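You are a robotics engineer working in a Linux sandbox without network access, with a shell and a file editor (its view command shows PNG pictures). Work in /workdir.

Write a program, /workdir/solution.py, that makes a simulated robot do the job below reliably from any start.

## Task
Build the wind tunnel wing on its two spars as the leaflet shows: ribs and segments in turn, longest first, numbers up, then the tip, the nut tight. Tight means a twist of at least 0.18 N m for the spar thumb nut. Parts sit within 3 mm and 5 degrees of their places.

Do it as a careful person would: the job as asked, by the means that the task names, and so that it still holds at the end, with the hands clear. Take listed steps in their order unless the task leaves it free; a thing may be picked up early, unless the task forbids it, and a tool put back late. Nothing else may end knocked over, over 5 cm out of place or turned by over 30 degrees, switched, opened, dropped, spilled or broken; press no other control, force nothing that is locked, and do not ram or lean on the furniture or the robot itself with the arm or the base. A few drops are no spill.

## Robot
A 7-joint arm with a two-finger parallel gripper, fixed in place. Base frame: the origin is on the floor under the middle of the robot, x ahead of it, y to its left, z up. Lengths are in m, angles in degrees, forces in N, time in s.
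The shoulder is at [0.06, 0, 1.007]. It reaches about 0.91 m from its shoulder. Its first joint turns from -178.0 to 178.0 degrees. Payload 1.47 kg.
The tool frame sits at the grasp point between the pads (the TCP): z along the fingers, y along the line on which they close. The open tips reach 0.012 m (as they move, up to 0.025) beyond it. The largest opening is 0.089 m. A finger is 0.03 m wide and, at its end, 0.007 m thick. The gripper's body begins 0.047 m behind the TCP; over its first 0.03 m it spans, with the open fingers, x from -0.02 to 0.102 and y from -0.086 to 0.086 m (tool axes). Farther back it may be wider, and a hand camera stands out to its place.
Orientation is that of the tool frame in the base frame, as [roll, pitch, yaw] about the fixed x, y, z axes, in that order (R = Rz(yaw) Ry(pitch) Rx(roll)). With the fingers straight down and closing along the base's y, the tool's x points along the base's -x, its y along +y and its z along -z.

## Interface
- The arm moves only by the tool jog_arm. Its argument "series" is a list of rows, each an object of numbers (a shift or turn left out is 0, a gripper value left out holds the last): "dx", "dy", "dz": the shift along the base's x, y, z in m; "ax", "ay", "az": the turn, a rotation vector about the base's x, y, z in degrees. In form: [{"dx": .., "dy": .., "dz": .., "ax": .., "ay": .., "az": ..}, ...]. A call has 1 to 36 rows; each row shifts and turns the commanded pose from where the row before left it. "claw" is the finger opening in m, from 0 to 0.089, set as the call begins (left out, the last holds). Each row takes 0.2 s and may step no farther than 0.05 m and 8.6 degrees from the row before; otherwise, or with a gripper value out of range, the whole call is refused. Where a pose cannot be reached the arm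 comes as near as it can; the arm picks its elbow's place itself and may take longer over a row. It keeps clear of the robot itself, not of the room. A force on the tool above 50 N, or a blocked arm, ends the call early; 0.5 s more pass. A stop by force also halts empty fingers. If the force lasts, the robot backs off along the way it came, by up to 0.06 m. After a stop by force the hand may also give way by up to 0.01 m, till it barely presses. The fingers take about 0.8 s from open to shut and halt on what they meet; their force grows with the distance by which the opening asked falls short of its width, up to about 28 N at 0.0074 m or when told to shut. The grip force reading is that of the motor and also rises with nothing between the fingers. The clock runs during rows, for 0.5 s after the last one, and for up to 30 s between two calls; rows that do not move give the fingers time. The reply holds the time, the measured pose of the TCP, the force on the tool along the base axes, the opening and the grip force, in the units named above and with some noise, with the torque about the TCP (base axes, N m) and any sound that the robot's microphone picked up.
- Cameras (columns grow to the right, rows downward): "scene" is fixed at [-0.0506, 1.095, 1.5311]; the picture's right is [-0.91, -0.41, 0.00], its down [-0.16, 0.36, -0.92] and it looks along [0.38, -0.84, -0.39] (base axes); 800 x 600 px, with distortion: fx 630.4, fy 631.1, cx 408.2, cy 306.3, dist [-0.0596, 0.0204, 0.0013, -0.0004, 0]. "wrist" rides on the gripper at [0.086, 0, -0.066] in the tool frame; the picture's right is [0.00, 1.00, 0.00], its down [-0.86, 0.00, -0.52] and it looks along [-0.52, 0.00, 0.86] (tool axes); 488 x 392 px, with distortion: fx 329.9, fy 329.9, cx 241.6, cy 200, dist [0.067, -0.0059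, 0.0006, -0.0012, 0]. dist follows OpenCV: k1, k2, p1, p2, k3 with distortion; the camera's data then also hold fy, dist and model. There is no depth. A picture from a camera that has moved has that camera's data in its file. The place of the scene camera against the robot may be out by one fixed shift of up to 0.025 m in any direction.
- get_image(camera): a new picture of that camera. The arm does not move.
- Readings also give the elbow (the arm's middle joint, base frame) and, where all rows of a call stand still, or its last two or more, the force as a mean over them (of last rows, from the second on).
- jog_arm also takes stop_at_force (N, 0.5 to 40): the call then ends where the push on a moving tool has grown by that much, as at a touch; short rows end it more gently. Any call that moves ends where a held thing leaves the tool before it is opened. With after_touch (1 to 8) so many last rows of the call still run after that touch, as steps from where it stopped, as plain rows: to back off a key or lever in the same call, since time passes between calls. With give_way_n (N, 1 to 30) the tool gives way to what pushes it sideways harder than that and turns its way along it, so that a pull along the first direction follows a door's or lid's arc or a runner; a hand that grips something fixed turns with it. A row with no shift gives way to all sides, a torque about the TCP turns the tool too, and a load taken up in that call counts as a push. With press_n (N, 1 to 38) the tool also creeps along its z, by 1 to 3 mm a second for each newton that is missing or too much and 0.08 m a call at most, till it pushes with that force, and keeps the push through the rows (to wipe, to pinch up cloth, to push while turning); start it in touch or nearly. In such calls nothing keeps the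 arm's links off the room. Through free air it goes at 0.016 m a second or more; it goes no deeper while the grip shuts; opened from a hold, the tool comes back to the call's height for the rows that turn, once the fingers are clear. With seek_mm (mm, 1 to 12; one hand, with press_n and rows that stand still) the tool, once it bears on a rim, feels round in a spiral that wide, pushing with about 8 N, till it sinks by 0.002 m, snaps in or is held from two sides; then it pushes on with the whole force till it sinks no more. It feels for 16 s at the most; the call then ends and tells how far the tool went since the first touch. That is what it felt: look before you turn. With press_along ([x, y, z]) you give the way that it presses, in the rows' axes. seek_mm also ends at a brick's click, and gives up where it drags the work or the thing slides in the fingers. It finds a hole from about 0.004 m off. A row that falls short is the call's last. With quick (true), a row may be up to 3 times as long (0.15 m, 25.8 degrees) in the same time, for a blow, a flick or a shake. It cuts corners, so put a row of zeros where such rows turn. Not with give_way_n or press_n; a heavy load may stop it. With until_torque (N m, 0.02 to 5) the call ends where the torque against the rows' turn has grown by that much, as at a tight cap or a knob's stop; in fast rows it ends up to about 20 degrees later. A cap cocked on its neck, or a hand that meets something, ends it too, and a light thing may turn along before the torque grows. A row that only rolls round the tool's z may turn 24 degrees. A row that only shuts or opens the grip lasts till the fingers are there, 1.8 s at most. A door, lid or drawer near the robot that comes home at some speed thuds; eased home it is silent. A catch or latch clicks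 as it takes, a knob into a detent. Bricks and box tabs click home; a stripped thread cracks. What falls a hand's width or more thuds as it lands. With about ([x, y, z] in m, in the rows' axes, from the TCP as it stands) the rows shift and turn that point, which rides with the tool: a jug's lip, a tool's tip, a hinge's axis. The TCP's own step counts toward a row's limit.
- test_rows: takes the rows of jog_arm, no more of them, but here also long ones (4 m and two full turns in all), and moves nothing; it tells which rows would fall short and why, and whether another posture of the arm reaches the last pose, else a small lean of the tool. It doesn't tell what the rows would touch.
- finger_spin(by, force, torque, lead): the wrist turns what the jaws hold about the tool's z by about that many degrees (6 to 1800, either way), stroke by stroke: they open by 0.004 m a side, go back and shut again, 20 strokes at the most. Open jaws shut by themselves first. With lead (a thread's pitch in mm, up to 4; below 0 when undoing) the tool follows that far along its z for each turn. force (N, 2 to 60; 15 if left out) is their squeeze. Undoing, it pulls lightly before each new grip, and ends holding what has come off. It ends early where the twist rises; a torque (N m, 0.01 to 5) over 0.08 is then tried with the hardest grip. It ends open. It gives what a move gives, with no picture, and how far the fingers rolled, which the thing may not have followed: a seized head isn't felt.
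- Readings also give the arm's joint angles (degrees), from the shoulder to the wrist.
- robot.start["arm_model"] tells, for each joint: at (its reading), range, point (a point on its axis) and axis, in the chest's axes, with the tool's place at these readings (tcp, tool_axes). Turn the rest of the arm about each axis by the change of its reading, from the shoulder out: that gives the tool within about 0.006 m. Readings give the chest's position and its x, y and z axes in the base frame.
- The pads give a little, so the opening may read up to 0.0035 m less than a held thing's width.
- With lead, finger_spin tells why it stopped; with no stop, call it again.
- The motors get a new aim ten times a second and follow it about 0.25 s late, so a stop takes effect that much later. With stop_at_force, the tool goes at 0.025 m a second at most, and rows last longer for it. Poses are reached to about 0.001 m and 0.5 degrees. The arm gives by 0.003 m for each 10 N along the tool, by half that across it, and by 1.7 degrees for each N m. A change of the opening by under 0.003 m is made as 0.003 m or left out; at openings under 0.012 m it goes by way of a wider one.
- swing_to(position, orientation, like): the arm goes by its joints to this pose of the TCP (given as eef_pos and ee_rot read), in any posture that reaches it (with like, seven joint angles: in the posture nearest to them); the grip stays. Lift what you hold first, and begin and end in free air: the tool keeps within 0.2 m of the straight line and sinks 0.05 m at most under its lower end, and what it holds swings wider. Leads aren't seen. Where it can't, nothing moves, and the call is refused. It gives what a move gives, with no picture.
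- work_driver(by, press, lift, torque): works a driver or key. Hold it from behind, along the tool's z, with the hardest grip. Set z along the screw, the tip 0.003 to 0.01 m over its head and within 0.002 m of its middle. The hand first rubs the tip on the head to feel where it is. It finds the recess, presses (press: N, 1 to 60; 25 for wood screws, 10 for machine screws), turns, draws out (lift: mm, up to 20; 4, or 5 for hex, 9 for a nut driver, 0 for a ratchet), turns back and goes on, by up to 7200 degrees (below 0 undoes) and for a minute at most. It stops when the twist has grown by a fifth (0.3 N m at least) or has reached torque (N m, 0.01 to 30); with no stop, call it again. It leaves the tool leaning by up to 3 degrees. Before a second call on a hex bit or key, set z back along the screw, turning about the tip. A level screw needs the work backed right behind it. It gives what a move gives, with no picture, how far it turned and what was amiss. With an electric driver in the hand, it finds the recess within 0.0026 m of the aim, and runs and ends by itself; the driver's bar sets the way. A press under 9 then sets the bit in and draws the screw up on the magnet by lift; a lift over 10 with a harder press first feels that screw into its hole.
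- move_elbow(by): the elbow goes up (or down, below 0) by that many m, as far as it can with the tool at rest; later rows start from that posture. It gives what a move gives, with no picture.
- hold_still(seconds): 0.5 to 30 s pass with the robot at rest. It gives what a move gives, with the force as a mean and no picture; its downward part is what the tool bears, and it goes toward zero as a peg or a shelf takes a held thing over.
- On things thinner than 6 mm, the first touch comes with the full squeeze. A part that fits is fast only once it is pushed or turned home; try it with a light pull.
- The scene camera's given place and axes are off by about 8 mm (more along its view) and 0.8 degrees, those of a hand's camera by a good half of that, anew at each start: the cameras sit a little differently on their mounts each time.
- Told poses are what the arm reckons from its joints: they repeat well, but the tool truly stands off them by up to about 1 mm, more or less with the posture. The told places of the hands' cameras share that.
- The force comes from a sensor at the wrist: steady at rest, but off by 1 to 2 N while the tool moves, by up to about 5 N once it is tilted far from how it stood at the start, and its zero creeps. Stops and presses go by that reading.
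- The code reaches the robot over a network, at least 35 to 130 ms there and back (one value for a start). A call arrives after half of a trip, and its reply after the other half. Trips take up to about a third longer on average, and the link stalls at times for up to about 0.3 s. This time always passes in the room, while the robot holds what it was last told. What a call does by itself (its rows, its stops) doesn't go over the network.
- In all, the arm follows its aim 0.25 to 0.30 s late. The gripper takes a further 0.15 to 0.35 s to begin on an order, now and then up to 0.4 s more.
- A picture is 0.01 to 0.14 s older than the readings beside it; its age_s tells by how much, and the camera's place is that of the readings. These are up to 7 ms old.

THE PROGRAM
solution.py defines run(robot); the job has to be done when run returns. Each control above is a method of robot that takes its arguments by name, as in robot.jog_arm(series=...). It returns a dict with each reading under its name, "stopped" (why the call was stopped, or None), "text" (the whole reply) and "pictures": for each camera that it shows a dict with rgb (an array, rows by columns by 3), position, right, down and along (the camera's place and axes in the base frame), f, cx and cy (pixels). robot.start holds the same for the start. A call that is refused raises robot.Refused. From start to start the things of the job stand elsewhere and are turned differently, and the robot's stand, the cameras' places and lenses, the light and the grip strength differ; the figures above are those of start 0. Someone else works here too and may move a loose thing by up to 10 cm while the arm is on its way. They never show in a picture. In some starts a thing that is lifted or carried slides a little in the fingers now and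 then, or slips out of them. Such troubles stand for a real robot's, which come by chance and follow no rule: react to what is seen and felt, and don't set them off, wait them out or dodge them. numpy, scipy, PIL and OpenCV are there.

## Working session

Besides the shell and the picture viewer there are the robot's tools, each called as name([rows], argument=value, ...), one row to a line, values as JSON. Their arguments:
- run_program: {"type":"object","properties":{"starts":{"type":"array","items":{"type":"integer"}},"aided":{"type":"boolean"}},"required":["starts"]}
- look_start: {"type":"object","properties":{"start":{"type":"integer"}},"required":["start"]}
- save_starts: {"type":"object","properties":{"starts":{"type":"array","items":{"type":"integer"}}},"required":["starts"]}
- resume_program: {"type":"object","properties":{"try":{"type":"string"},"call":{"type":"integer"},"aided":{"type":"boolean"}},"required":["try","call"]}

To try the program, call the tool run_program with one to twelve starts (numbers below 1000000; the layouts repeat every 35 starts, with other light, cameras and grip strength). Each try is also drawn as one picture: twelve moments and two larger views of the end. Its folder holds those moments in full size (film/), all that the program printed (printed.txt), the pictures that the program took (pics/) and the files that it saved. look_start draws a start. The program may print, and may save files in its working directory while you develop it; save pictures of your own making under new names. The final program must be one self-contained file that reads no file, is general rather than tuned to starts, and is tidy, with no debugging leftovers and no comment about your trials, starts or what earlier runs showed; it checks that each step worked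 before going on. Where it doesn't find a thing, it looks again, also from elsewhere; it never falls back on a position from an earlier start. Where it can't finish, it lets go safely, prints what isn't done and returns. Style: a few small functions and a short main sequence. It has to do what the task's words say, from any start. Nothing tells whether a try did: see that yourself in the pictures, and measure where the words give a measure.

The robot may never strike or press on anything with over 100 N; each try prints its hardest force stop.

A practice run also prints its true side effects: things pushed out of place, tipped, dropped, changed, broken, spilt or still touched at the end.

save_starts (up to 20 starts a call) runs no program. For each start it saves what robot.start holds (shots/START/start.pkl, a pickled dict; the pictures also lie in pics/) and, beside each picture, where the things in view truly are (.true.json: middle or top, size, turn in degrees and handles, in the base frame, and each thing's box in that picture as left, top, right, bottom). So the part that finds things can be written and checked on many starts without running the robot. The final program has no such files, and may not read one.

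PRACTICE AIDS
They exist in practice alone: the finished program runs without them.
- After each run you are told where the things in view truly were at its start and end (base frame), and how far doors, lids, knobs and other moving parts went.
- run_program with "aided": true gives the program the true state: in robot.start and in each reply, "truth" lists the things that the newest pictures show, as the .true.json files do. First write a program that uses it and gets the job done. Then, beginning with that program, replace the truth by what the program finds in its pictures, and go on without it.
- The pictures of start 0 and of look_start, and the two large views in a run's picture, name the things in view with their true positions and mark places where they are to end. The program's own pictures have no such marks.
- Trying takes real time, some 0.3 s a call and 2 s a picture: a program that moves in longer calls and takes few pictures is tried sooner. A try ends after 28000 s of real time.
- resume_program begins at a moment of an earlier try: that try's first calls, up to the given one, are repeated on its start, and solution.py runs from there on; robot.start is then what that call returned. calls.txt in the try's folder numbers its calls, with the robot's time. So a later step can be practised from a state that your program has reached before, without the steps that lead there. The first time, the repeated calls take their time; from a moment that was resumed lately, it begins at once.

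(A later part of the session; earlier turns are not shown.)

```bash
cd /workdir && wc -l src/*.py && cat src/a_head.py src/b_arm.py
```

```text
   90 src/a_head.py
  126 src/b_arm.py
  264 src/c_vision.py
   64 src/d_plan.py
  302 src/e_job.py
   42 src/z_dev.py
  888 total
"""Build the wind tunnel wing: thread ribs, segments and the tip onto two spars, then tighten the thumb nut.

Poses are 4 x 4 matrices in the base frame. A part's own frame lies under its front hole, x towards the tail, z up.
"""
from collections import namedtuple
from functools import lru_cache
from itertools import islice, product, takewhile

import cv2
import numpy as np
from numpy.linalg import inv, norm
from scipy.ndimage import gaussian_filter1d
from scipy.optimize import least_squares
from scipy.spatial import KDTree
from scipy.spatial.transform import Rotation

Part = namedtuple('Part', 'name colour chord top_chord height')
PARTS = [part for n, mm in enumerate(range(160, 100, -9)) for part in (
    Part(f'rib {mm}', 'wood', mm / 1000, mm / 1000, 0.005),
    Part(f'segment {mm}', 'white' if n < 5 else 'orange', mm / 1000, (mm - 9) / 1000, 0.021))]
PARTS.append(Part('tip', 'black', 0.097, 0.091, 0.012))
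NUT = Part('nut', 'red', 0.027, 0.027, 0.014)

TABLE, RAILS, SEAT, SHOULDER, SPAR_TOP = 0.730, 0.744, 0.748, 0.938, 0.955
SPAR_GAP = 0.030
SHOULDER_JOINT = np.array([0.06, 0, 1.007])
TRAVEL_HEIGHT, HOVER, LIFT = 1.05, SPAR_TOP + 0.022, 0.08
THREAD_PITCH, STROKE, TIGHT = 0.001, 50, 0.3
REACH_MARGIN = 0.006
OPEN = 0.089
ATTEMPTS = 5
LYING = (10, 10, 1e-3, 1e-3, 1e-3, 10)    # how far a pose may be off, in mm and degrees


class Failed(Exception):
    """A step did not work."""


# ---------------------------------------------------------------- geometry

def pose(xyz=(0, 0, 0), yaw=0.0, pitch=0.0, roll=0.0):
    T = np.eye(4)
    T[:3, :3] = Rotation.from_euler('ZXY', [yaw, roll, pitch], degrees=True).as_matrix()
    T[:3, 3] = xyz
    return T


def hand_pose(xyz, yaw, tilt=0.0, lean=0.0):
    """Fingers down, looking along yaw; the wrist is tilted to the camera's side and leant to the right."""
    return pose(xyz, yaw, 180 - tilt, lean)


def nudge(x):
    """The pose of a shift in mm and a rotation vector in degrees."""
    T = np.eye(4)
    T[:3, :3] = cv2.Rodrigues(np.radians(np.array(x[3:6], float)))[0]
    T[:3, 3] = np.asarray(x[:3]) / 1000
    return T


def shifted(T, x=0.0, y=0.0, z=0.0):
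    T = T.copy()
    T[:3, 3] += x, y, z
    return T


def apply(T, points):
    return np.asarray(points) @ T[:3, :3].T + T[:3, 3]


def unit(v):
    return v / np.maximum(norm(v, axis=-1, keepdims=True), 1e-12)


def lifted_to(T, z):
    return shifted(T, z=z - T[2, 3])


def turned(T, rotation):
    """T turned on the spot by a rotation vector in the base frame."""
    return shifted(nudge([0, 0, 0, *rotation]) @ shifted(T, *-T[:3, 3]), *T[:3, 3])


def heading(v):
    return np.degrees(np.arctan2(v[1], v[0]))


def turn_between(A, B):
    return Rotation.from_matrix(B[:3, :3] @ A[:3, :3].T).as_rotvec(degrees=True)


# ---------------------------------------------------------------- the arm

def camera_pose(picture):
    return np.r_[np.transpose([picture[key] for key in ('right', 'down', 'along', 'position')]), [[0, 0, 0, 1]]]


def bearing(T):
    return heading(T[:3, 3] - SHOULDER_JOINT)


def wrist_roll(T):
    """About where the last joint stands with the tool at T."""
    return (bearing(T) - heading(T[:, 0]) + 180) % 360 - 180


def reach_left(T):
    """How much farther the arm could stretch with the tool at T."""
    v = T[:3, 3] - SHOULDER_JOINT
    axial = v @ T[:3, 2]
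    return 0.6487 - np.hypot(np.sqrt(v @ v - axial ** 2) - 0.076, 0.247 - axial)


def within_reach(T):
    inwards = -0.004 * unit((T[:3, 3] - SHOULDER_JOINT)[:2])
    while reach_left(T) < REACH_MARGIN:
        T = shifted(T, *inwards)
    return T


def way_up(T):
    """Poses from T up to the travel height, as straight as the reach allows."""
    heights = np.linspace(T[2, 3] + LIFT, TRAVEL_HEIGHT, 5) if T[2, 3] + LIFT < TRAVEL_HEIGHT else [TRAVEL_HEIGHT]
    return [within_reach(lifted_to(T, z)) for z in heights]


class Arm:
    def __init__(self, robot):
        self.robot = robot
        self.reply = robot.start
        self.goal = self.pose
        self.owed = np.zeros(6)    # what the rounding of the rows has left over
        self.cameras = []          # the camera's told place in the tool frame, from each picture

    @property
    def pose(self):
        T = pose(self.reply['eef_pos'])
        T[:3, :3] = Rotation.from_euler('xyz', self.reply['ee_rot'], degrees=True).as_matrix()
        return T

    def forward(self, angles):
        model = self.robot.start['arm_model']
        T = pose(model['tcp'])
        T[:3, :3] = np.transpose(model['tool_axes'])
        for axis, point, angle in list(zip(model['axis'], model['point'], angles - model['at']))[::-1]:
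            T = shifted(nudge([0, 0, 0, *np.multiply(axis, angle)]) @ shifted(T, *np.negative(point)), *point)
        return shifted(T, *self.robot.start['chest position'])

    def posture(self, T):
        """Joint angles for T with the elbow up and every joint clear of its limits."""
        def misses(angles):
            reached = self.forward(angles)
            return np.r_[1000 * (reached - T)[:3, 3], 5 * turn_between(T, reached), 0.01 * angles[2]]

        low, high = np.transpose(self.robot.start['arm_model']['range'])
        guess = [bearing(T), 30, 0, 80, 0, 70, np.clip(wrist_roll(T), -160, 160)]
        return least_squares(misses, guess, bounds=(low + 4, high - 4)).x

    def swing(self, T):
        """Take the empty hand to T, by the joints if possible; both ends have to be high over the table."""
        try:
            self.reply = self.robot.swing_to(
                position=T[:3, 3].tolist(), like=self.posture(T).tolist(),
                orientation=Rotation.from_matrix(T[:3, :3]).as_euler('xyz', degrees=True).tolist())
        except self.robot.Refused:
            return self.move(*self.crossing(self.goal, T))
        return self.arrived(T)

    def jog(self, steps, **options):
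        wanted = self.owed + np.cumsum(steps, 0)
        rounded = np.c_[wanted[:, :3].round(4), wanted[:, 3:].round(2)]
        self.owed = (wanted - rounded)[-1]
        rows = [dict(zip(('dx', 'dy', 'dz', 'ax', 'ay', 'az'), row)) for row in np.diff(rounded, axis=0, prepend=0).tolist()]
        self.reply = self.robot.jog_arm(series=rows, **options)

    def arrived(self, T):
        there = not self.reply['stopped'] and not any('out of reach' in key for key in self.reply)
        self.goal = T if there else self.pose
        return there

    def move(self, *path, step=0.025, **options):
        """Go straight from pose to pose. False if the arm stopped on the way or fell short."""
        steps = []
        for A, B in zip((self.goal, *path), path):
            shift, turn = (B - A)[:3, 3], turn_between(A, B)
            n = int(max(norm(shift) / step, norm(turn) / 8)) + 1
            steps += [np.r_[shift, turn] / n] * n
        for first in range(0, len(steps), 36):
            self.jog(steps[first:first + 36], **options)
            if not self.arrived(path[-1]):
                return False
        return True

    def crossing(self, start, end):
        """Poses from start to end that keep the load level and turn the way that the last joint can go."""
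        roll = wrist_roll(start)
        roll += 360 * round((self.reply['joint angles'][6] - roll) / 360)
        turn = bearing(end) - bearing(start) - wrist_roll(end) + roll
        rest = turn_between(turned(start, [0, 0, turn]), end)
        shift = (end - start)[:3, 3]
        n = int(max(abs(turn) / 7.5, norm(shift) / 0.02)) + 1
        return [within_reach(turned(turned(shifted(start, *s * shift), [0, 0, s * turn]), s * rest))
                for s in np.arange(1, n + 1) / n]

    def claw(self, opening):
        self.jog([np.zeros(6)] * 3, claw=opening)
        self.rest()

    def rest(self):
        self.reply = self.robot.hold_still(seconds=0.5)

    def picture(self):
        self.rest()
        picture = self.robot.get_image(camera='wrist')['pictures']['wrist']
        self.cameras.append(inv(self.pose) @ camera_pose(picture))
        return picture
```

```bash
cd /workdir && cat src/c_vision.py
```

```text
# ---------------------------------------------------------------- shapes

def airfoil(chord):
    u = (1 - np.cos(np.linspace(0, np.pi, 19))) / 2
    naca = 0.2969 * np.sqrt(u) - 0.126 * u - 0.3516 * u ** 2 + 0.2843 * u ** 3 - 0.1036 * u ** 4
    half = 1.095 * chord * naca + 0.0006 * u
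    return np.c_[(np.r_[u, u[::-1]] - 0.28) * chord, np.r_[-half, half[::-1]]]


def circle(radius, x=0.0):
    angle = np.linspace(0, 2 * np.pi, 17)
    return np.c_[x + radius * np.cos(angle), radius * np.sin(angle)]


def rectangle(x0, x1, half_width):
    return np.array([[x0, -half_width], [x1, -half_width], [x1, half_width], [x0, half_width], [x0, -half_width]])


def outline(part, top=False):
    chord = part.top_chord if top else part.chord
    return circle(chord / 2) if part is NUT else airfoil(chord)


def edges_of(line, z, fractions=(0.17, 0.5, 0.83)):
    """Rows of point and direction along a level line that has the material on its left."""
    a, b = np.c_[line[:-1], np.full(len(line) - 1, z)], np.c_[line[1:], np.full(len(line) - 1, z)]
    return np.concatenate([np.c_[a + (b - a) * f, unit(b - a)] for f in fractions])


@lru_cache(None)
def edge_model(part):
    """The edges of the top face, of the foot and of the holes."""
    holes = [circle(0.0032)] if part is NUT else [circle(0.0035), circle(0.003, SPAR_GAP)]
    return (edges_of(outline(part, top=True), part.height), edges_of(outline(part), 0),
            np.concatenate([edges_of(hole[::-1], part.height, [0]) for hole in holes]))


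def silhouette(part, T, view):
    """The edges that stand out: a rib's dark walls hide its foot, and white walls merge with the top."""
    top, foot, _ = edge_model(part)
    eye = apply(inv(T), view.camera[:3, 3])
    facing = np.sum(np.cross(foot[:, 3:], [0, 0, 1]) * unit(eye - foot[:, :3]), 1)
    if part.colour == 'wood':
        return top
    return np.r_[top, foot[facing > 0.15]] if part.colour == 'orange' else np.r_[top[facing < 0.05], foot[facing > 0.05]]


def spar_edges(T, view):
    """Both flanks of both spars, as far as the view shows them; T stands at the front spar's shoulder."""
    eye = apply(inv(T), view.camera[:3, 3])
    edges = []
    for (x, radius), side in product([(0, 0.003), (SPAR_GAP, 0.0025)], (1, -1)):
        flank = [x, 0, 0] + side * radius * unit(np.cross(eye - [x, 0, 0], [0, 0, 1]))
        edges += [np.r_[flank - [0, 0, depth], 0, 0, side] for depth in np.linspace(0.008, 0.17, 50)]
    edges = np.array(edges)
    return edges[view.unhidden(view.project(T, edges[:, :3]))]


# ---------------------------------------------------------------- pictures

class View:
    """A picture of the wrist camera; mount is how the camera truly sits against its told place."""

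    def __init__(self, picture, mount=np.eye(4)):
        self.image = picture['rgb'].astype(np.float32) / 255
        self.camera = camera_pose(picture) @ mount
        self.focal = np.array([picture['f'], picture['fy']])
        self.centre = np.array([picture['cx'], picture['cy']])
        self.distortion = picture['dist'][:4]

    def project(self, T, points):
        local = apply(inv(self.camera) @ T, points)
        x, y = np.clip(local[:, :2] / np.maximum(local[:, 2:], 1e-3), -2, 2).T
        k1, k2, p1, p2 = self.distortion
        r = x * x + y * y
        gain = 1 + k1 * r + k2 * r * r
        return np.c_[x * gain + 2 * p1 * x * y + p2 * (r + 2 * x * x),
                     y * gain + p1 * (r + 2 * y * y) + 2 * p2 * x * y] * self.focal + self.centre

    def inside(self, pixels):
        return np.all((pixels > 4) & (pixels < np.array(self.image.shape[1::-1]) - 5), 1)

    def unhidden(self, pixels):
        """Inside the picture and not behind the open fingers."""
        right, down = ((pixels - self.centre) / self.focal).T
        return self.inside(pixels) & ((down < 0.17) | (abs(right) < 0.33))

    def mask(self, colour):
        hue, saturation, value = cv2.split(cv2.cvtColor(cv2.GaussianBlur(self.image, (0, 0), 0.8), cv2.COLOR_RGB2HSV))
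        green = (hue > 85) & (hue < 185) & (saturation > 0.12)
        table = np.percentile(value[green], 70) if green.any() else 0.6
        return {'wood': (hue > 32) & (hue < 65) & (saturation > 0.13) & (saturation < 0.58) & (value > 0.85 * table),
                'orange': (hue > 11) & (hue < 42) & (saturation > 0.4),
                'red': ((hue < 11) | (hue > 335)) & (saturation > 0.15) & (value > 0.2),
                'white': (saturation < 0.15) & (value > 1.02 * table),
                'black': (value < 0.4 * table) | (~green & (saturation < 0.3) & (value < 0.75 * table)),
                }[colour].astype(np.float32)

    def find_edges(self, pixels, normals, span):
        """Offset and strength of the best edge within span pixels along each normal."""
        steps = np.arange(-span - 2, span + 2.01, 0.25)
        grid = (pixels[:, None] + steps[:, None] * normals[:, None]).astype(np.float32)
        profile = cv2.remap(self.image, grid[..., 0], grid[..., 1], cv2.INTER_CUBIC)
        slope = 4 * norm(gaussian_filter1d(profile, 2.4, axis=1, order=1), axis=2)
        peaks = (slope[:, 8:-8] >= slope[:, 7:-9]) & (slope[:, 8:-8] >= slope[:, 9:-7])
        score = peaks * (np.sqrt(slope) * np.exp(-0.5 * (steps / span) ** 2))[:, 8:-8]
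        row, best = np.arange(len(pixels)), score.argmax(1) + 8
        a, b, c = slope[row, best - 1], slope[row, best], slope[row, best + 1]
        offset = steps[best] + 0.125 * np.clip((a - c) / (a - 2 * b + c - 1e-9), -1, 1)
        return offset, np.clip(b / 0.06, 0, 1) * peaks.any(1) * self.inside(pixels)


def fit(scene, spreads, spans):
    """Lay model edges on those in the pictures. scene(x) lists (view, pose, edges); x starts at 0, give or take spreads.

    Returns x and the share of the model that lies on an edge. One more unknown takes up the glow around bright things.
    """
    prior = np.diag(1 / np.square(np.r_[spreads, 0.3]))
    x = np.zeros(len(prior))

    def misses(x):
        return x[-1] + np.concatenate([np.sum((view.project(T, points) - targets) * normals, 1)
                                       for (view, T, _), (points, targets, normals) in zip(scene(x[:-1]), found)])

    for span in spans:
        found, strength, inside = [], [], 0
        for view, T, edges in scene(x[:-1]):
            pixels = view.project(T, edges[:, :3])
            normals = unit(view.project(T, edges[:, :3] + 1e-4 * edges[:, 3:]) - pixels) @ [[0, -1], [1, 0]]
            offset, weight = view.find_edges(pixels, normals, span)
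            found.append((edges[:, :3], pixels + offset[:, None] * normals, normals))
            strength, inside = np.r_[strength, weight], inside + view.inside(pixels).sum()
        miss = misses(x)
        J = np.transpose([(misses(x + 0.01 * e) - miss) / 0.01 for e in np.eye(len(x))])
        for _ in range(4):
            weight = strength / (1 + (miss / max(0.4, span / 4)) ** 2)
            x = x - np.linalg.solve(J.T @ (J * weight[:, None]) + prior, J.T @ (weight * miss) + prior @ x)
            miss = misses(x)
    return x[:-1], np.sum(strength * np.exp(-(miss / 0.7) ** 2)) / max(inside, len(miss) / 2)


def fit_shape(T, sights, spreads, spans):
    x, share = fit(lambda x: [(view, T @ nudge(x), edges) for view, edges in sights], spreads, spans)
    return T @ nudge(x), share


def fit_part(part, T, view, spreads=LYING, reach=12):
    """The part's pose near T, first by its silhouette and then with its holes too."""
    T, _ = fit_shape(T, [(view, silhouette(part, T, view))], spreads, (reach, reach * 2 // 3, reach // 2, reach // 3))
    return fit_shape(T, [(view, np.r_[silhouette(part, T, view), edge_model(part)[2]])], spreads, (3, 2, 2))


def fit_held(part, T, view):
    """The pose of a part in the hand, which may have slid or swung between the pads."""
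    spreads, fits = (5, 1, 3, 2, 5, 2), []
    for dx, pitch in sorted(product((0, -8, 8), (0, 8, -8, 16, -16, 24, -24, 32)), key=norm):
        fits.append(fit_part(part, T @ nudge([dx, 0, 0, 0, pitch, 0]), view, spreads, 18))
        if fits[-1][1] > 0.8:
            break
    return max(fits, key=lambda found: found[1])


def colour_share(part, T, view, colour):
    """How much of the part's top face has this colour."""
    line = 0.7 * outline(part, top=True)
    pixels = view.project(T, np.c_[line, np.full(len(line), part.height)])
    return view.mask(colour)[tuple(np.int32(pixels[view.inside(pixels)].T[::-1]))].mean()


def showing(part, T, views):
    """The views that show all of the part, the nearest first."""
    whole = [view for view in views if view.unhidden(view.project(T, edge_model(part)[0][:, :3])).all()]
    return sorted(whole, key=lambda view: norm((view.camera - T)[:3, 3]))


CELL = 0.003
GRID = np.stack(np.meshgrid(np.arange(0.2, 1.0, CELL), np.arange(-0.8, 0.7, CELL), [0.0]), -1)[:, :, 0]


def colour_map(views, colour, z):
    """For each cell of the grid at height z, the share of the views that show that colour there."""
    hits = seen = 0
    for view in views:
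        pixels = view.project(pose((0, 0, z)), GRID.reshape(-1, 3)).astype(np.float32)
        visible = view.unhidden(pixels).reshape(GRID.shape[:2])
        hits += visible * cv2.remap(view.mask(colour), pixels.reshape(*visible.shape, 2), None, cv2.INTER_LINEAR)
        seen += visible
    return cv2.GaussianBlur(np.float32(hits / np.maximum(seen, 1)), (0, 0), 1.2)


def matches(colours, shape, z, yaws):
    """Poses, the best first, where the shape is filled with the colour and its surroundings are not."""
    radius = int(norm(shape, axis=1).max() / CELL) + 6
    scores = []
    for yaw in yaws:
        filled = np.zeros((2 * radius + 1,) * 2, np.uint8)
        cv2.fillPoly(filled, [np.int32(16 * (shape @ pose(yaw=yaw)[:2, :2].T / CELL + radius))], 1, shift=4)
        around = cv2.dilate(filled, np.ones((7, 7))) - filled
        scores.append(cv2.filter2D(colours, -1, filled / filled.sum() - around / around.sum()))
    score, turn = np.max(scores, 0), np.argmax(scores, 0)
    while score.max() > 0.2:
        cell = np.unravel_index(score.argmax(), score.shape)
        yield pose(GRID[cell] + [0, 0, z], yaws[turn[cell]])
        score[norm(GRID - GRID[cell], axis=2) < 0.03] = 0


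def find_parts(parts, views, heights):
    """Where these parts lie, as far as the views show them. Each spot goes to the part that fits it best."""
    fits = []
    for z, colour in product(heights, {part.colour for part in parts}):
        kin = [part for part in parts if part.colour == colour]
        colours = colour_map(views, colour, z + kin[0].height / 2)
        for part in kin:
            for T in islice(matches(colours, outline(part), z, range(0, 360, 360 if part is NUT else 5)), 4):
                seen = [fit_part(part, T, view) for view in showing(part, T, views)[:3]]
                if seen:
                    scatter = norm(np.std([found[:2, 3] for found, _ in seen], 0))
                    fits.append((np.mean([share for _, share in seen]) - 20 * min(scatter, 0.01), part,
                                 max(seen, key=lambda f: f[1])[0]))
    places = {}
    for share, part, T in sorted(fits, key=lambda f: -f[0]):
        if share > 0.5 and part not in places and all(norm((T - other)[:2, 3]) > 0.025 for other in places.values()):
            places[part] = T
            print(part.name, round(share,2), [round(f[0],2) for f in sorted(fits,key=lambda f:-f[0]) if f[1]!=part and norm((f[2]-T)[:2,3])<0.025][:1], end='; ') #DBG
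    return places


def calibrate(things, spreads):
    """The camera's offset that makes all views agree, and the poses that follow. things: (pose, [(view, edges)])."""
    def places(x):
        return [T @ nudge([dx, dy, 0, 0, 0, turn]) for (T, _), (dx, dy, turn) in zip(things, x[6:].reshape(-1, 3))]

    def scene(x):
        back = inv(nudge(x[:6]))
        return [(view, view.camera @ back @ inv(view.camera) @ T, edges)
                for T, (_, sights) in zip(places(x), things) for view, edges in sights]

    x, share = fit(scene, list(spreads) + [10] * 3 * len(things), (12, 8, 5, 3, 2, 2))
    print('mount',x[:6].round(2),share.round(2)) #DBG
    return nudge(x[:6]), places(x), share


def find_spars(views):
    """The spars stand on a white strip that lies across the robot's front, the round nose to the left."""
    strip = rectangle(-0.053, 0.118, 0.024)
    fits = []
    for T in islice(matches(colour_map(views, 'white', SEAT), strip, SEAT, range(-120, -59, 2)), 4):
        edges = edges_of(strip, 0, np.linspace(0.1, 0.9, 12))
        seeing = [view for view in views if view.unhidden(view.project(T, edges[:, :3])).mean() > 0.8]
        if seeing:
            T, _ = fit_shape(T, [(view, edges) for view in seeing], LYING, (8, 5, 3, 2))
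            T = lifted_to(T, SHOULDER)
            fits.append(fit_shape(T, [(view, spar_edges(T, view)) for view in seeing], LYING, (8, 5, 3, 2, 2)))
    T, share = max(fits, key=lambda found: found[1], default=(None, 0))
    return T if share > 0.6 else None


def leaflet_points(views):
    """Points on the face of the leaflet, which leans back from its foot."""
    foot = next(matches(colour_map(views, 'white', TABLE), rectangle(0, 0.1, 0.21), TABLE, range(-20, 21, 2)), None)
    face = [(0.25 * z - 0.01, y, z) for y, z in product(np.linspace(-0.24, 0.24, 33), np.linspace(0, 0.28, 20))]
    return np.zeros((0, 3)) if foot is None else apply(foot, face)
```

```bash
cd /workdir && cat src/d_plan.py src/z_dev.py build.sh ev.sh lg.sh tmp/lib.py
```

```text
# ---------------------------------------------------------------- grips

def width(part):
    return part.chord if part is NUT else 0.22 * part.chord


def seat_of(part):
    """The height of the part's foot in the finished wing."""
    return SEAT + sum(below.height for below in PARTS[:(PARTS + [NUT]).index(part)])


def grip(part, T, yaw, tilt, lean):
    """The tool's pose in the frame of a part that lies at T, with the finger tips as low as they can go."""
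    G = hand_pose((0, 0, 0), yaw, tilt, lean)
    half = width(part) / 2
    length = np.sqrt(0.055 ** 2 - (half - 0.009) ** 2) - 0.030
    tips = apply(G, list(product((-0.015, 0.015), (-half - 0.007, half + 0.007), [length])))
    middle, lowest = (0 if part is NUT else 0.006), min(0.0015, part.height / 8)
    if part.colour == 'wood' and abs(T[2, 3] - RAILS) < 0.003:    # the tips dip in between the rails
        middle, lowest = 0.22 * part.chord - 0.008, -0.008
    z = lowest - tips[:, 2].min()
    return shifted(G, middle - tips[:, 0].mean(), (z - part.height / 2) * G[1, 2] / G[2, 2], z)


def grips(part, T):
    """All grips that will lift the part, the most upright first."""
    most = 12 if part.colour == 'wood' else 24
    slants = product((0, 180), range(-most, most + 1, 6), range(-most // 2, most // 2 + 1, 3))
    return [grip(part, T, *slant) for slant in sorted(slants, key=lambda s: s[0] / 40 + abs(s[1]) + 3 * abs(s[2]))]


def nut_frame(spars, G, z, angle):
    """The nut on the front spar, turned so that the camera of the hand that holds it points angle off the outward line."""
    return pose((*spars[:2, 3], z), bearing(spars) + angle - heading(G[:, 0]))


def nut_grips(T, spars):
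    """Grips on the nut at T that are tilted enough for the arm to reach through a whole stroke on the spar."""
    slanted = [grip(NUT, T, 180, -tilt, 0) for tilt in range(0, 25, 3)]
    return [pose(yaw=bearing(T) - heading(T[:, 0]) + yaw) @ G for G in slanted for yaw in (0, 45, -45, 90, -90, 135, -135)
            if all(reach_left(nut_frame(spars, G, HOVER if angle > 0 else SPAR_TOP, angle) @ G) > REACH_MARGIN
                   for angle in (STROKE, -STROKE))]


def hand_boxes(opening):
    """Boxes in the tool frame that hold the hand, each as its lowest and highest corner."""
    side = opening / 2
    return np.array([[[-0.016, -side - 0.010, 0.000], [0.016, side + 0.010, 0.025]],    # finger tips
                     [[-0.020, -side - 0.020, -0.02], [0.020, side + 0.020, 0.000]],    # fingers
                     [[-0.026, -0.080, -0.050], [0.026, 0.080, -0.020]],                # knuckles
                     [[-0.045, -0.070, -0.160], [0.045, 0.070, -0.045]],                # body
                     [[0.000, -0.035, -0.125], [0.106, 0.035, -0.045]],                 # camera
                     [[-0.060, -0.060, -0.320], [0.060, 0.060, -0.160]]])               # wrist


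def has_room(path, boxes, obstacles):
    """Whether all poses of the path are within reach and keep the boxes off the obstacle points."""
    for T in path:
        local = apply(inv(T), obstacles)[:, None]
        if reach_left(T) < REACH_MARGIN or np.all((local > boxes[:, 0]) & (local < boxes[:, 1]), 2).any():
            return False
    return True


import pickle, traceback
np.set_printoptions(precision=4, suppress=True, linewidth=200)
_LOG = open('log.txt', 'w'); _N = [0]; _print = print
def log(*a, **k):
    _print(*[round(float(x), 2) if isinstance(x, (float, np.floating)) else x for x in a], file=_LOG, flush=True, **k)
def print(*a, **k):
    log(*a, **k)
    if 'end' not in k and not str(a[0]).startswith('mount'): _print(*a, **k)
def checkpoint(job):
    log('CHECKPOINT', _N[0])
    d = {k: v for k, v in job.__dict__.items() if k != 'arm'}; d['cameras'] = job.arm.cameras
    d['todo'] = [p.name for p in d['todo']]
    for k in ('places',): d[k] = {p.name: T for p, T in d[k].items()}
    pickle.dump((d, job.arm.goal, job.arm.robot.start['arm_model']), open(f'ck{_N[0]}.pkl', 'wb'))
def restore(robot, path):
    d, goal, model = pickle.load(open(path, 'rb')); by = {p.name: p for p in PARTS + [NUT]}
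    robot.start = dict(robot.start, arm_model=model); _N[0] = int(path.split('ck')[-1][:-4])
    job = Job(robot); job.__dict__.update(d); job.arm.goal = goal; job.arm.cameras = d.get('cameras', [])
    job.todo = [by[n] for n in d['todo']]
    for k in ('places',): setattr(job, k, {by[n]: T for n, T in d[k].items()})
    return job
class Spy:
    def __init__(s, r): s.r = r; s.start = r.start; s.Refused = r.Refused; s.last = None
    def __getattr__(s, name):
        def call(**k):
            r = getattr(s.r, name)(**k); _N[0] += 1
            if name == 'get_image':
                log(f'  {_N[0]} picture'); pickle.dump((r['pictures'][k['camera']], {a: r[a] for a in ('eef_pos', 'ee_rot', 'opening')} if 'eef_pos' in r else s.last), open(f'p{_N[0]}.pkl', 'wb'))
            else:
                s.last = {a: b for a, b in r.items() if a not in ('pictures', 'text')}
                extra = {a: r[a] for a in r if a not in s.start and a not in ('stopped', 'text', 'pictures', 'truth') and not a.startswith(('joints allow', 'mean', 'force, mean'))}
                log(f'  {_N[0]} {name[:4]}', len(k.get('series', [])), 't', r['t'], np.round(r['eef_pos'], 4).tolist(), 'F', r['contact_force'], 'T', r['wrist_torque'], 'op', round(r['opening'] * 1000, 1), r['grasp_force'], 'q', np.round(r['joint angles']).astype(int).tolist(), r['stopped'] or '', extra or '')
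            return r
        return call
_run = run
def run(robot):
    try:
        (globals().get('experiment') or _run)(Spy(robot))
    except Exception:
        print(traceback.format_exc()[-900:])
#!/bin/bash
# build.sh dev [experiment file] | final
cd /workdir
if [ "$1" = final ]; then cat src/[a-e]_*.py | grep -v '#DBG' > solution.py
else cat src/[a-e]_*.py src/z_dev.py $2 > solution.py; fi
python3 -c "import ast;ast.parse(open('solution.py').read())"
#!/bin/bash
# ev.sh run [grep pattern] : one line per attempt
python3 - "$@" <<'P'
import sys,re
run=sys.argv[1]; out='';holes=0
for l in open(f'/workdir/runs/{run}/log.txt'):
    l=l.rstrip().replace('np.float64','')
    if l.startswith('stroke'):
        w=l.split(); out+=f' {w[2]}/{w[3]}'; continue
    if l.startswith('  ') or not l:
        m=re.search(r'q \[[^\]]*\] (.*\S.*)',l)
        if m and 'changed by as much' not in l:
            out+=f' !{l.split()[0]}:'+re.sub(r'stopped in row |the |; commanded.*','',m.group(1)).replace("{'heard': 'thud'}",'thud')[:44]
        continue
    if '; ' in l and 'mount' in l: l=l[l.index('mount'):]
    elif re.match(r'\S+( \d+)? [01]\.\d+ \[.*\]; ',l):
        rest=l.split('; ')[-1]; out+=' <survey>'
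        if rest.startswith('  '): continue
        l=rest
    l=re.sub(r'\s+',' ',l).replace('[ ','[').replace(' ]',']').replace('. ',' ').replace('.]',']').replace('-0 ','0 ')
    if l.startswith('GRIP'): out+='\n'+l.replace('GRIP ','').replace('segment','seg').replace(' [0 0 0]','').replace(' [0 0 -0]',''); holes=0; continue
    l=re.sub(r'^(seen|held|seated) (rib \d+|segment \d+|tip|nut)',r'\1',l)
    if l.startswith('seen'): l='s'+l.split(']',1)[1].split(' ',2)[2].split(' [')[0]
    if l.startswith('hole'): continue
    out+='|'+l.replace('CHECKPOINT ','ck').replace('BLOCKED ','B').replace('release ','r')
for l in out.split('\n'):
    if len(sys.argv)<3 or re.search(sys.argv[2],l): print(l)
P
#!/bin/bash
grep -v 'picture$' /workdir/runs/$1/log.txt | grep -v ' hold ' | sed "s/np.float64//g; s/; the commanded pose[^{]*//; s/'stopped in row.*//; s/the force on the tool changed by as much as was asked/FORCE/" | cut -c1-${2:-200}
import sys,time,os; sys.path.insert(0,'/workdir');sys.path.insert(0,'/workdir/tmp')
from tools import *
exec(''.join(l for n in ('a_head','b_arm','c_vision','d_plan') for l in open(f'/workdir/src/{n}.py') if '#DBG' not in l))
BY={p.name:p for p in PARTS+[NUT]}
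def pic(run,n): return pickle.load(open(f'/workdir/runs/{run}/p{n}.pkl','rb'))
def ck(run,n=None):
    if n is None: n=min(int(f.split('ck')[-1][:-4]) for f in glob.glob(f'/workdir/runs/{run}/ck*.pkl'))
    return pickle.load(open(f'/workdir/runs/{run}/ck{n}.pkl','rb'))[0]
def toolpose(r):
    T=pose(r['eef_pos']); T[:3,:3]=Rotation.from_euler('xyz',r['ee_rot'],degrees=True).as_matrix(); return T
def events(run,key):
    n=None;out=[]
    for l in open(f'/workdir/runs/{run}/log.txt'):
        if l.endswith('picture\n'): n=int(l.split()[0])
        if l.startswith(key+' '):
            w=l.split(); out.append((n,BY[w[1] if w[1] in BY else w[1]+' '+w[2]]))
    return out
def draw(view,T,edges,s=1,col=(255,0,255),im=None):
    if im is None: im=cv2.resize((view.image*255).astype(np.uint8),None,fx=s,fy=s,interpolation=cv2.INTER_CUBIC)
    for p in view.project(T,edges[:,:3]):
        x,y=np.int32(np.round((p+0.5)*s-0.5))
        if 0<=x<im.shape[1] and 0<=y<im.shape[0]: im[y,x]=col
    return im
```

```bash
cd /workdir && cat src/e_job.py
```

```text
# ---------------------------------------------------------------- the job

def survey_pose(bearing, side):
    x, y, _ = SHOULDER_JOINT + 0.46 * pose(yaw=bearing)[:3, 0]
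    return hand_pose((x, y, 1.10), bearing + 90 * side, -15, -10 * side)


SURVEY = [survey_pose(b, -1) for b in (44, 21, -2, -25, -46)] + [survey_pose(b, 1) for b in (-54, -33, -11, 11, 33)]


class Job:
    def __init__(self, robot):
        self.arm = Arm(robot)
        self.mount = np.eye(4)
        self.spars = None
        self.leaflet = self.rack = np.zeros((0, 3))
        self.todo = PARTS + [NUT]
        self.places = {}       # where the loose parts lie
        self.taken_at = None   # the tool's pose at the last pick

    def look(self):
        return View(self.arm.picture(), self.mount)

    def rise(self):
        if self.arm.goal[2, 3] < TRAVEL_HEIGHT - 0.005 and not self.arm.move(*way_up(self.arm.goal)):
            raise Failed('the way up is blocked')

    def swing(self, T):
        self.rise()
        if abs(bearing(T) - bearing(self.arm.goal)) > 70:
            self.arm.swing(SURVEY[2])
        if not self.arm.swing(T):
            raise Failed('the arm does not get there')

    def survey(self):
        pictures = []
        for T in SURVEY:
            self.swing(T)
            pictures.append(self.arm.picture())
        return pictures

    def get_bearings(self):
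        """Calibrate the camera on the ribs, then find everything."""
        pictures = self.survey()
        for _ in range(2):
            views = [View(picture, self.mount) for picture in pictures]
            ribs = find_parts(PARTS[:-1:2], views, [RAILS])
            if len(ribs) < 3:
                raise Failed('the ribs are not to be seen')
            things = [(T, [(view, edge_model(rib)[0]) for view in showing(rib, T, views)]) for rib, T in ribs.items()]
            self.mount = self.mount @ calibrate(things, (4, 4, 4, 0.6, 0.6, 0.6))[0]
        views = [View(picture, self.mount) for picture in pictures]
        self.places = find_parts(self.todo, views, [TABLE, RAILS])
        self.leaflet = leaflet_points(views)
        self.rack = np.concatenate([apply(T, edges_of(rectangle(-0.06, 0.06, 0.03) + [0.22 * rib.chord, 0], 0)[:, :3])
                                    for rib, T in ribs.items()])
        self.spars = find_spars(views)
        if self.spars is None:
            raise Failed('the spars are not to be seen')

    def measure_spars(self):
        """Look at the spars from both ends of the stand, close to the poses in which the parts go on."""
        views = []
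        for yaw, x in (0, -0.055), (180, 0.085):
            poses = [within_reach(self.spars @ pose((x, y, 0.065), roll=5) @ hand_pose((0, 0, 0), yaw, 6))
                     for y in (-0.09, -0.03, 0.03)]
            self.swing(within_reach(lifted_to(poses[0], TRAVEL_HEIGHT)))
            for T in poses:
                self.arm.move(T)
                views.append(self.look())
        things = [(self.spars, [(view, spar_edges(self.spars, view)) for view in views])]
        offset, (self.spars,), share = calibrate(things, (0.5, 0.5, 0.5, 0.1, 0.1, 0.1))
        log('spars', self.spars[:3, 3], heading(self.spars[:, 0]), share) #DBG
        if share < 0.6:
            raise Failed('the spars are not where they seemed to be')
        self.mount = self.mount @ offset

    def obstacles(self, but):
        spars = [(x + dx, dy, -depth) for x, dx, dy, depth in
                 product((0, SPAR_GAP), (-0.008, 0.008), (-0.008, 0.008), np.arange(-0.022, 0.19, 0.01))]
        plate = edges_of(rectangle(-0.063, 0.128, 0.063), 0.742 - SHOULDER, np.linspace(0, 1, 20))[:, :3]
        places = {**self.places, **{part: lifted_to(self.spars, seat_of(part)) for part in PARTS if part not in self.todo}}
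        parts = [apply(T, edge_model(part)[0][:, :3]) for part, T in places.items() if part is not but]
        return np.concatenate([apply(self.spars, np.r_[spars, plate]), self.leaflet, *parts])

    def locate(self, part):
        if part not in self.places:
            self.arm.claw(OPEN)
            self.places = find_parts(self.todo, [View(picture, self.mount) for picture in self.survey()], [TABLE, RAILS])
        if part not in self.places:
            raise Failed('it is not to be seen')
        return self.places.pop(part)

    def choose_grip(self, part, T):
        boxes, obstacles = hand_boxes(width(part) + 0.010), self.obstacles(part)
        for G in nut_grips(T, self.spars) if part is NUT else grips(part, T):
            path = [T @ G, shifted(T @ G, z=0.03), shifted(T @ G, z=LIFT)] + way_up(T @ G)
            if abs(wrist_roll(T @ G)) < 160 and has_room(path, boxes, obstacles):
                return G
        raise Failed('no grip reaches it')

    def recognise(self, part, T):
        """The part's pose from close by, provided that no part of a similar size fits the picture better."""
        view = self.look()
        T, share = fit_part(part, T, view, LYING[:5] + (1e-3,) if part is NUT else LYING)
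        rivals = [fit_part(other, T @ pose((0.22 * (part.chord - other.chord), 0, 0)), view)[1] for other in self.todo
                  if other is not part and other.colour == part.colour and abs(other.chord - part.chord) < 0.01]
        log('seen', part.name, T[:3, 3], heading(T[:, 0]), share, np.round(rivals, 2)) #DBG
        if share < max(rivals + [0.55]):
            raise Failed('it is no longer where it was')
        return T

    def holds(self, part):
        return abs(self.arm.reply['opening'] - width(part)) < 0.006 and self.arm.reply['grasp_force'] > 5

    def pick(self, part):
        """Come down on the part, looking twice on the way, then grip and lift it. Returns the grip."""
        arm, T = self.arm, self.locate(part)
        G = self.choose_grip(part, T)
        log('GRIP', part.name, turn_between(hand_pose((0, 0, 0), heading(-G[:, 0])), G).round(), round(wrist_roll(T @ G))) #DBG
        path = way_up(T @ G)
        self.swing(path[-1])
        arm.move(*path[::-1], claw=width(part) + 0.010)
        for height in (0.03, 0):
            T = self.recognise(part, T)
            if not arm.move(shifted(T @ G, z=height), step=0.025 if height else 0.004, stop_at_force=4):
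                arm.move(shifted(arm.pose, z=0.001))
        if (arm.pose - T @ G)[2, 3] > max(0.011, part.height - 0.006):
            raise Failed('something is in the way of the fingers')
        self.taken_at = arm.goal
        arm.claw(0)
        if not (self.holds(part) and arm.move(shifted(arm.goal, z=LIFT)) and self.holds(part)):
            raise Failed('the grip did not hold')
        return G

    def put_back(self, part):
        """Lay a part that is still in the hand down where it came from."""
        arm = self.arm
        if self.holds(part):
            path = way_up(self.taken_at)
            self.rise()
            if arm.move(*arm.crossing(arm.goal, path[-1]), *path[::-1]):
                arm.move(self.taken_at, step=0.004, stop_at_force=4)
        arm.claw(width(part) + 0.012)
        self.rise()

    def bare_spot(self, part, G, goal, boxes):
        """A pose like goal beside the stand, over as bare a piece of the table as there is."""
        obstacles = self.obstacles(part)
        things = KDTree(np.r_[obstacles, self.rack][:, :2])
        spots = [shifted(goal, *radius * pose(yaw=180 + angle)[:2, 0])
                 for radius, angle in product((0.15, 0.19), (0, 15, -15, 30, -30, 45, -45, 60, -60))]
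        spots.sort(key=lambda T: -min(0.04, things.query(apply(T, edge_model(part)[0][:, :3])[:, :2])[0].min()))
        return next((T for T in spots if has_room([lifted_to(T, z) @ G for z in np.linspace(0.81, HOVER, 5)], boxes, obstacles)),
                    shifted(goal, x=-0.15))

    def bring(self, part, G, goal):
        """Carry the part to the stand, low over the table if the way is free, and raise it there. Returns the true grip."""
        arm = self.arm
        load = apply(inv(G), np.concatenate(edge_model(part))[:, :3])
        boxes = np.r_[hand_boxes(width(part)), [[load.min(0) - 0.012, load.max(0) + 0.012]]]
        top = lifted_to(self.bare_spot(part, G, goal, boxes), HOVER) @ G
        path = arm.crossing(arm.goal, lifted_to(top, arm.goal[2, 3]))
        if not has_room(path, boxes, self.obstacles(part)):
            path = way_up(arm.goal)
            path += arm.crossing(path[-1], lifted_to(top, TRAVEL_HEIGHT))
            log('high road') #DBG
        if not arm.move(*path, top):
            raise Failed('it did not get to the spars')
        view = self.look()
        tool = view.camera @ inv(np.mean(arm.cameras, 0) @ self.mount)
        T, share = fit_held(part, tool @ inv(G), view)
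        D = G @ inv(tool) @ T; log('held', part.name, (D[:3, 3] * 1000).round(1), turn_between(np.eye(4), D).round(1), share) #DBG
        if share < 0.5 or not self.holds(part):
            raise Failed('it is not in the hand as it should be')
        return inv(T) @ tool

    def on_spars(self, part, G, z):
        """The tool's pose with the held part's foot at height z on the spars, leaning only if the reach demands it."""
        if part is NUT:
            return within_reach(nut_frame(self.spars, G, z, STROKE) @ G)
        pivot = np.clip(SPAR_TOP - z, 0, part.height) / 2
        poses = [lifted_to(self.spars, z + pivot) @ pose(roll=roll) @ shifted(G, z=-pivot) for roll in np.arange(0, 12, 0.25)]
        return next((T for T in poses if reach_left(T) > REACH_MARGIN), poses[-1])

    def feel(self, radius):
        """Press lightly on what blocks the part and spiral round, so that it drops over the spar."""
        start = shifted(self.arm.pose, z=-0.0015)
        spiral = [shifted(start, *radius * s * np.array([np.cos(19 * s), np.sin(19 * s)])) for s in np.linspace(0, 1, 33)]
        self.arm.move(*spiral, start)

    def slip_on(self, part, G, heights):
        """Put the held part over the spars, height by height, feeling for the way where it is blocked."""
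        arm = self.arm
        hover = self.on_spars(part, G, HOVER)
        if not (arm.move(lifted_to(arm.goal, hover[2, 3]), hover) and arm.move(self.on_spars(part, G, SPAR_TOP + 0.003), step=0.006)):
            raise Failed('it did not get over the spars')
        for z in heights:
            for radius in (0.0015, 0.002, 0.003, None):
                log('hole', ((arm.pose @ inv(G) - self.spars)[:2, 3] * 1000).round(1)) #DBG
                if arm.move(self.on_spars(part, G, z), step=0.0015, stop_at_force=3):
                    break
                log('BLOCKED', round(1000 * (arm.pose @ inv(G))[2, 3], 1)) #DBG
                if radius is None or not self.holds(part):
                    arm.move(self.on_spars(part, G, SPAR_TOP), hover)
                    raise Failed('it does not go onto the spars')
                self.feel(radius)

    def slide_down(self, part, G, start):
        """Follow the spars down towards the part's seat for as long as the hand's body clears them."""
        lowest, obstacles = seat_of(part) + (0.010 if part.colour == 'wood' else 0.001), self.obstacles(part)
        path = [self.on_spars(part, G, z) for z in np.arange(start, lowest, -0.004)]
        self.arm.move(*takewhile(lambda T: has_room([T], hand_boxes(0)[3:], obstacles), path), stop_at_force=6)

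    def thread(self, part):
        """Put the part over both spars, lower it as far as the hand can go, and let it slide to its seat."""
        arm = self.arm
        G = self.bring(part, self.pick(part), self.spars)
        self.slip_on(part, G, (SPAR_TOP - 0.007, SHOULDER + 0.003, SHOULDER - 0.006))
        self.slide_down(part, G, SHOULDER - 0.007)
        release = lifted_to(self.spars, (arm.pose @ inv(G))[2, 3])
        arm.claw(width(part) + 0.012)
        arm.move(self.on_spars(part, G, SHOULDER), self.on_spars(part, G, HOVER))
        view = self.look()
        T, share = fit_part(part, release, view, (0.5, 0.5, 8, 0.3, 4, 1))
        log('release', round(1000 * release[2, 3]), round(1000 * T[2, 3]), share) #DBG
        if share > 0.55 and T[2, 3] > seat_of(part) + 0.012:
            log('HANGS') #DBG
            G = grip(part, self.spars, 0 if G[0, 0] < 0 else 180, 0, 0) @ pose((0, 0, -part.height))
            arm.move(self.on_spars(part, G, HOVER), claw=0.013)
            self.slide_down(part, G, SPAR_TOP)
            arm.move(self.on_spars(part, G, SHOULDER), self.on_spars(part, G, HOVER), claw=OPEN)
            view = self.look()
        if not self.seated(part, view):
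            raise Failed('it is not on the wing')

    def seated(self, part, view):
        """Whether the top of the wing has the part's colour and, for the parts near enough to tell, its height."""
        seat = lifted_to(self.spars, seat_of(part))
        T, share = fit_part(part, seat, view, (0.5, 0.5, 5, 0.3, 0.3, 1))
        below = (PARTS + [NUT])[(PARTS + [NUT]).index(part) - 1].colour if part is not PARTS[0] else 'white'
        log('seated', part.name, round((T - seat)[2, 3] * 1000, 1), share, colour_share(part, seat, view, part.colour), colour_share(part, seat, view, below)) #DBG
        if part in (PARTS[-1], NUT):
            return share > 0.45 and abs(T - seat)[2, 3] < 0.003
        return colour_share(part, seat, view, part.colour) > colour_share(part, seat, view, below)

    def screw_on(self):
        """Set the nut on the front spar and turn it down, stroke by stroke, until it is tight."""
        arm = self.arm
        nominal = self.pick(NUT)
        G = self.bring(NUT, nominal, nut_frame(self.spars, nominal, HOVER, STROKE))
        self.slip_on(NUT, G, [SPAR_TOP - 0.004])
        arm.move(self.on_spars(NUT, G, seat_of(NUT)), step=0.0005, stop_at_force=3)
        z = (arm.pose @ inv(G))[2, 3]
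        log('thread at', round(z * 1000, 1)) #DBG
        checkpoint(self) #DBG
        for stroke in range(60):
            arm.claw(0.037)
            arm.move(*[nut_frame(self.spars, nominal, z, angle) @ nominal for angle in (0, STROKE)][not stroke:])
            arm.rest()
            zero = arm.reply['wrist_torque'][2]
            arm.claw(0)
            arc = [(angle, max(seat_of(NUT), z - THREAD_PITCH * (STROKE - angle) / 360)) for angle in range(STROKE, -STROKE - 1, -5)]
            arm.move(*[nut_frame(self.spars, nominal, z, angle) @ nominal for angle, z in arc], until_torque=TIGHT + 0.04)
            z = arc[-1][1]
            twist = arm.reply['wrist_torque'][2] - zero
            log('stroke', stroke, twist, round(norm(arm.reply['contact_force']), 1), end=' ') #DBG
            if twist > TIGHT:
                break
        else:
            raise Failed('it does not get tight')
        arm.claw(0.05)
        log() #DBG
        if not self.seated(NUT, self.look()):
            raise Failed('it is tight but not down on the tip')

    def fit_on(self, part):
        for _ in range(ATTEMPTS):
            try:
                self.screw_on() if part is NUT else self.thread(part)
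                self.todo.remove(part)
                checkpoint(self) #DBG
                return
            except Failed as trouble:
                print(f'{part.name}: {trouble}')
                self.put_back(part)
        raise Failed(f'{part.name} could not be put on')


def run(robot):
    job = Job(robot)
    try:
        job.get_bearings()
        job.measure_spars()
        checkpoint(job) #DBG
        for part in PARTS + [NUT]:
            job.fit_on(part)
        job.rise()
    except Failed as trouble:
        print(f'Stopped: {trouble}. Not done: {", ".join(part.name for part in job.todo)}.')
```

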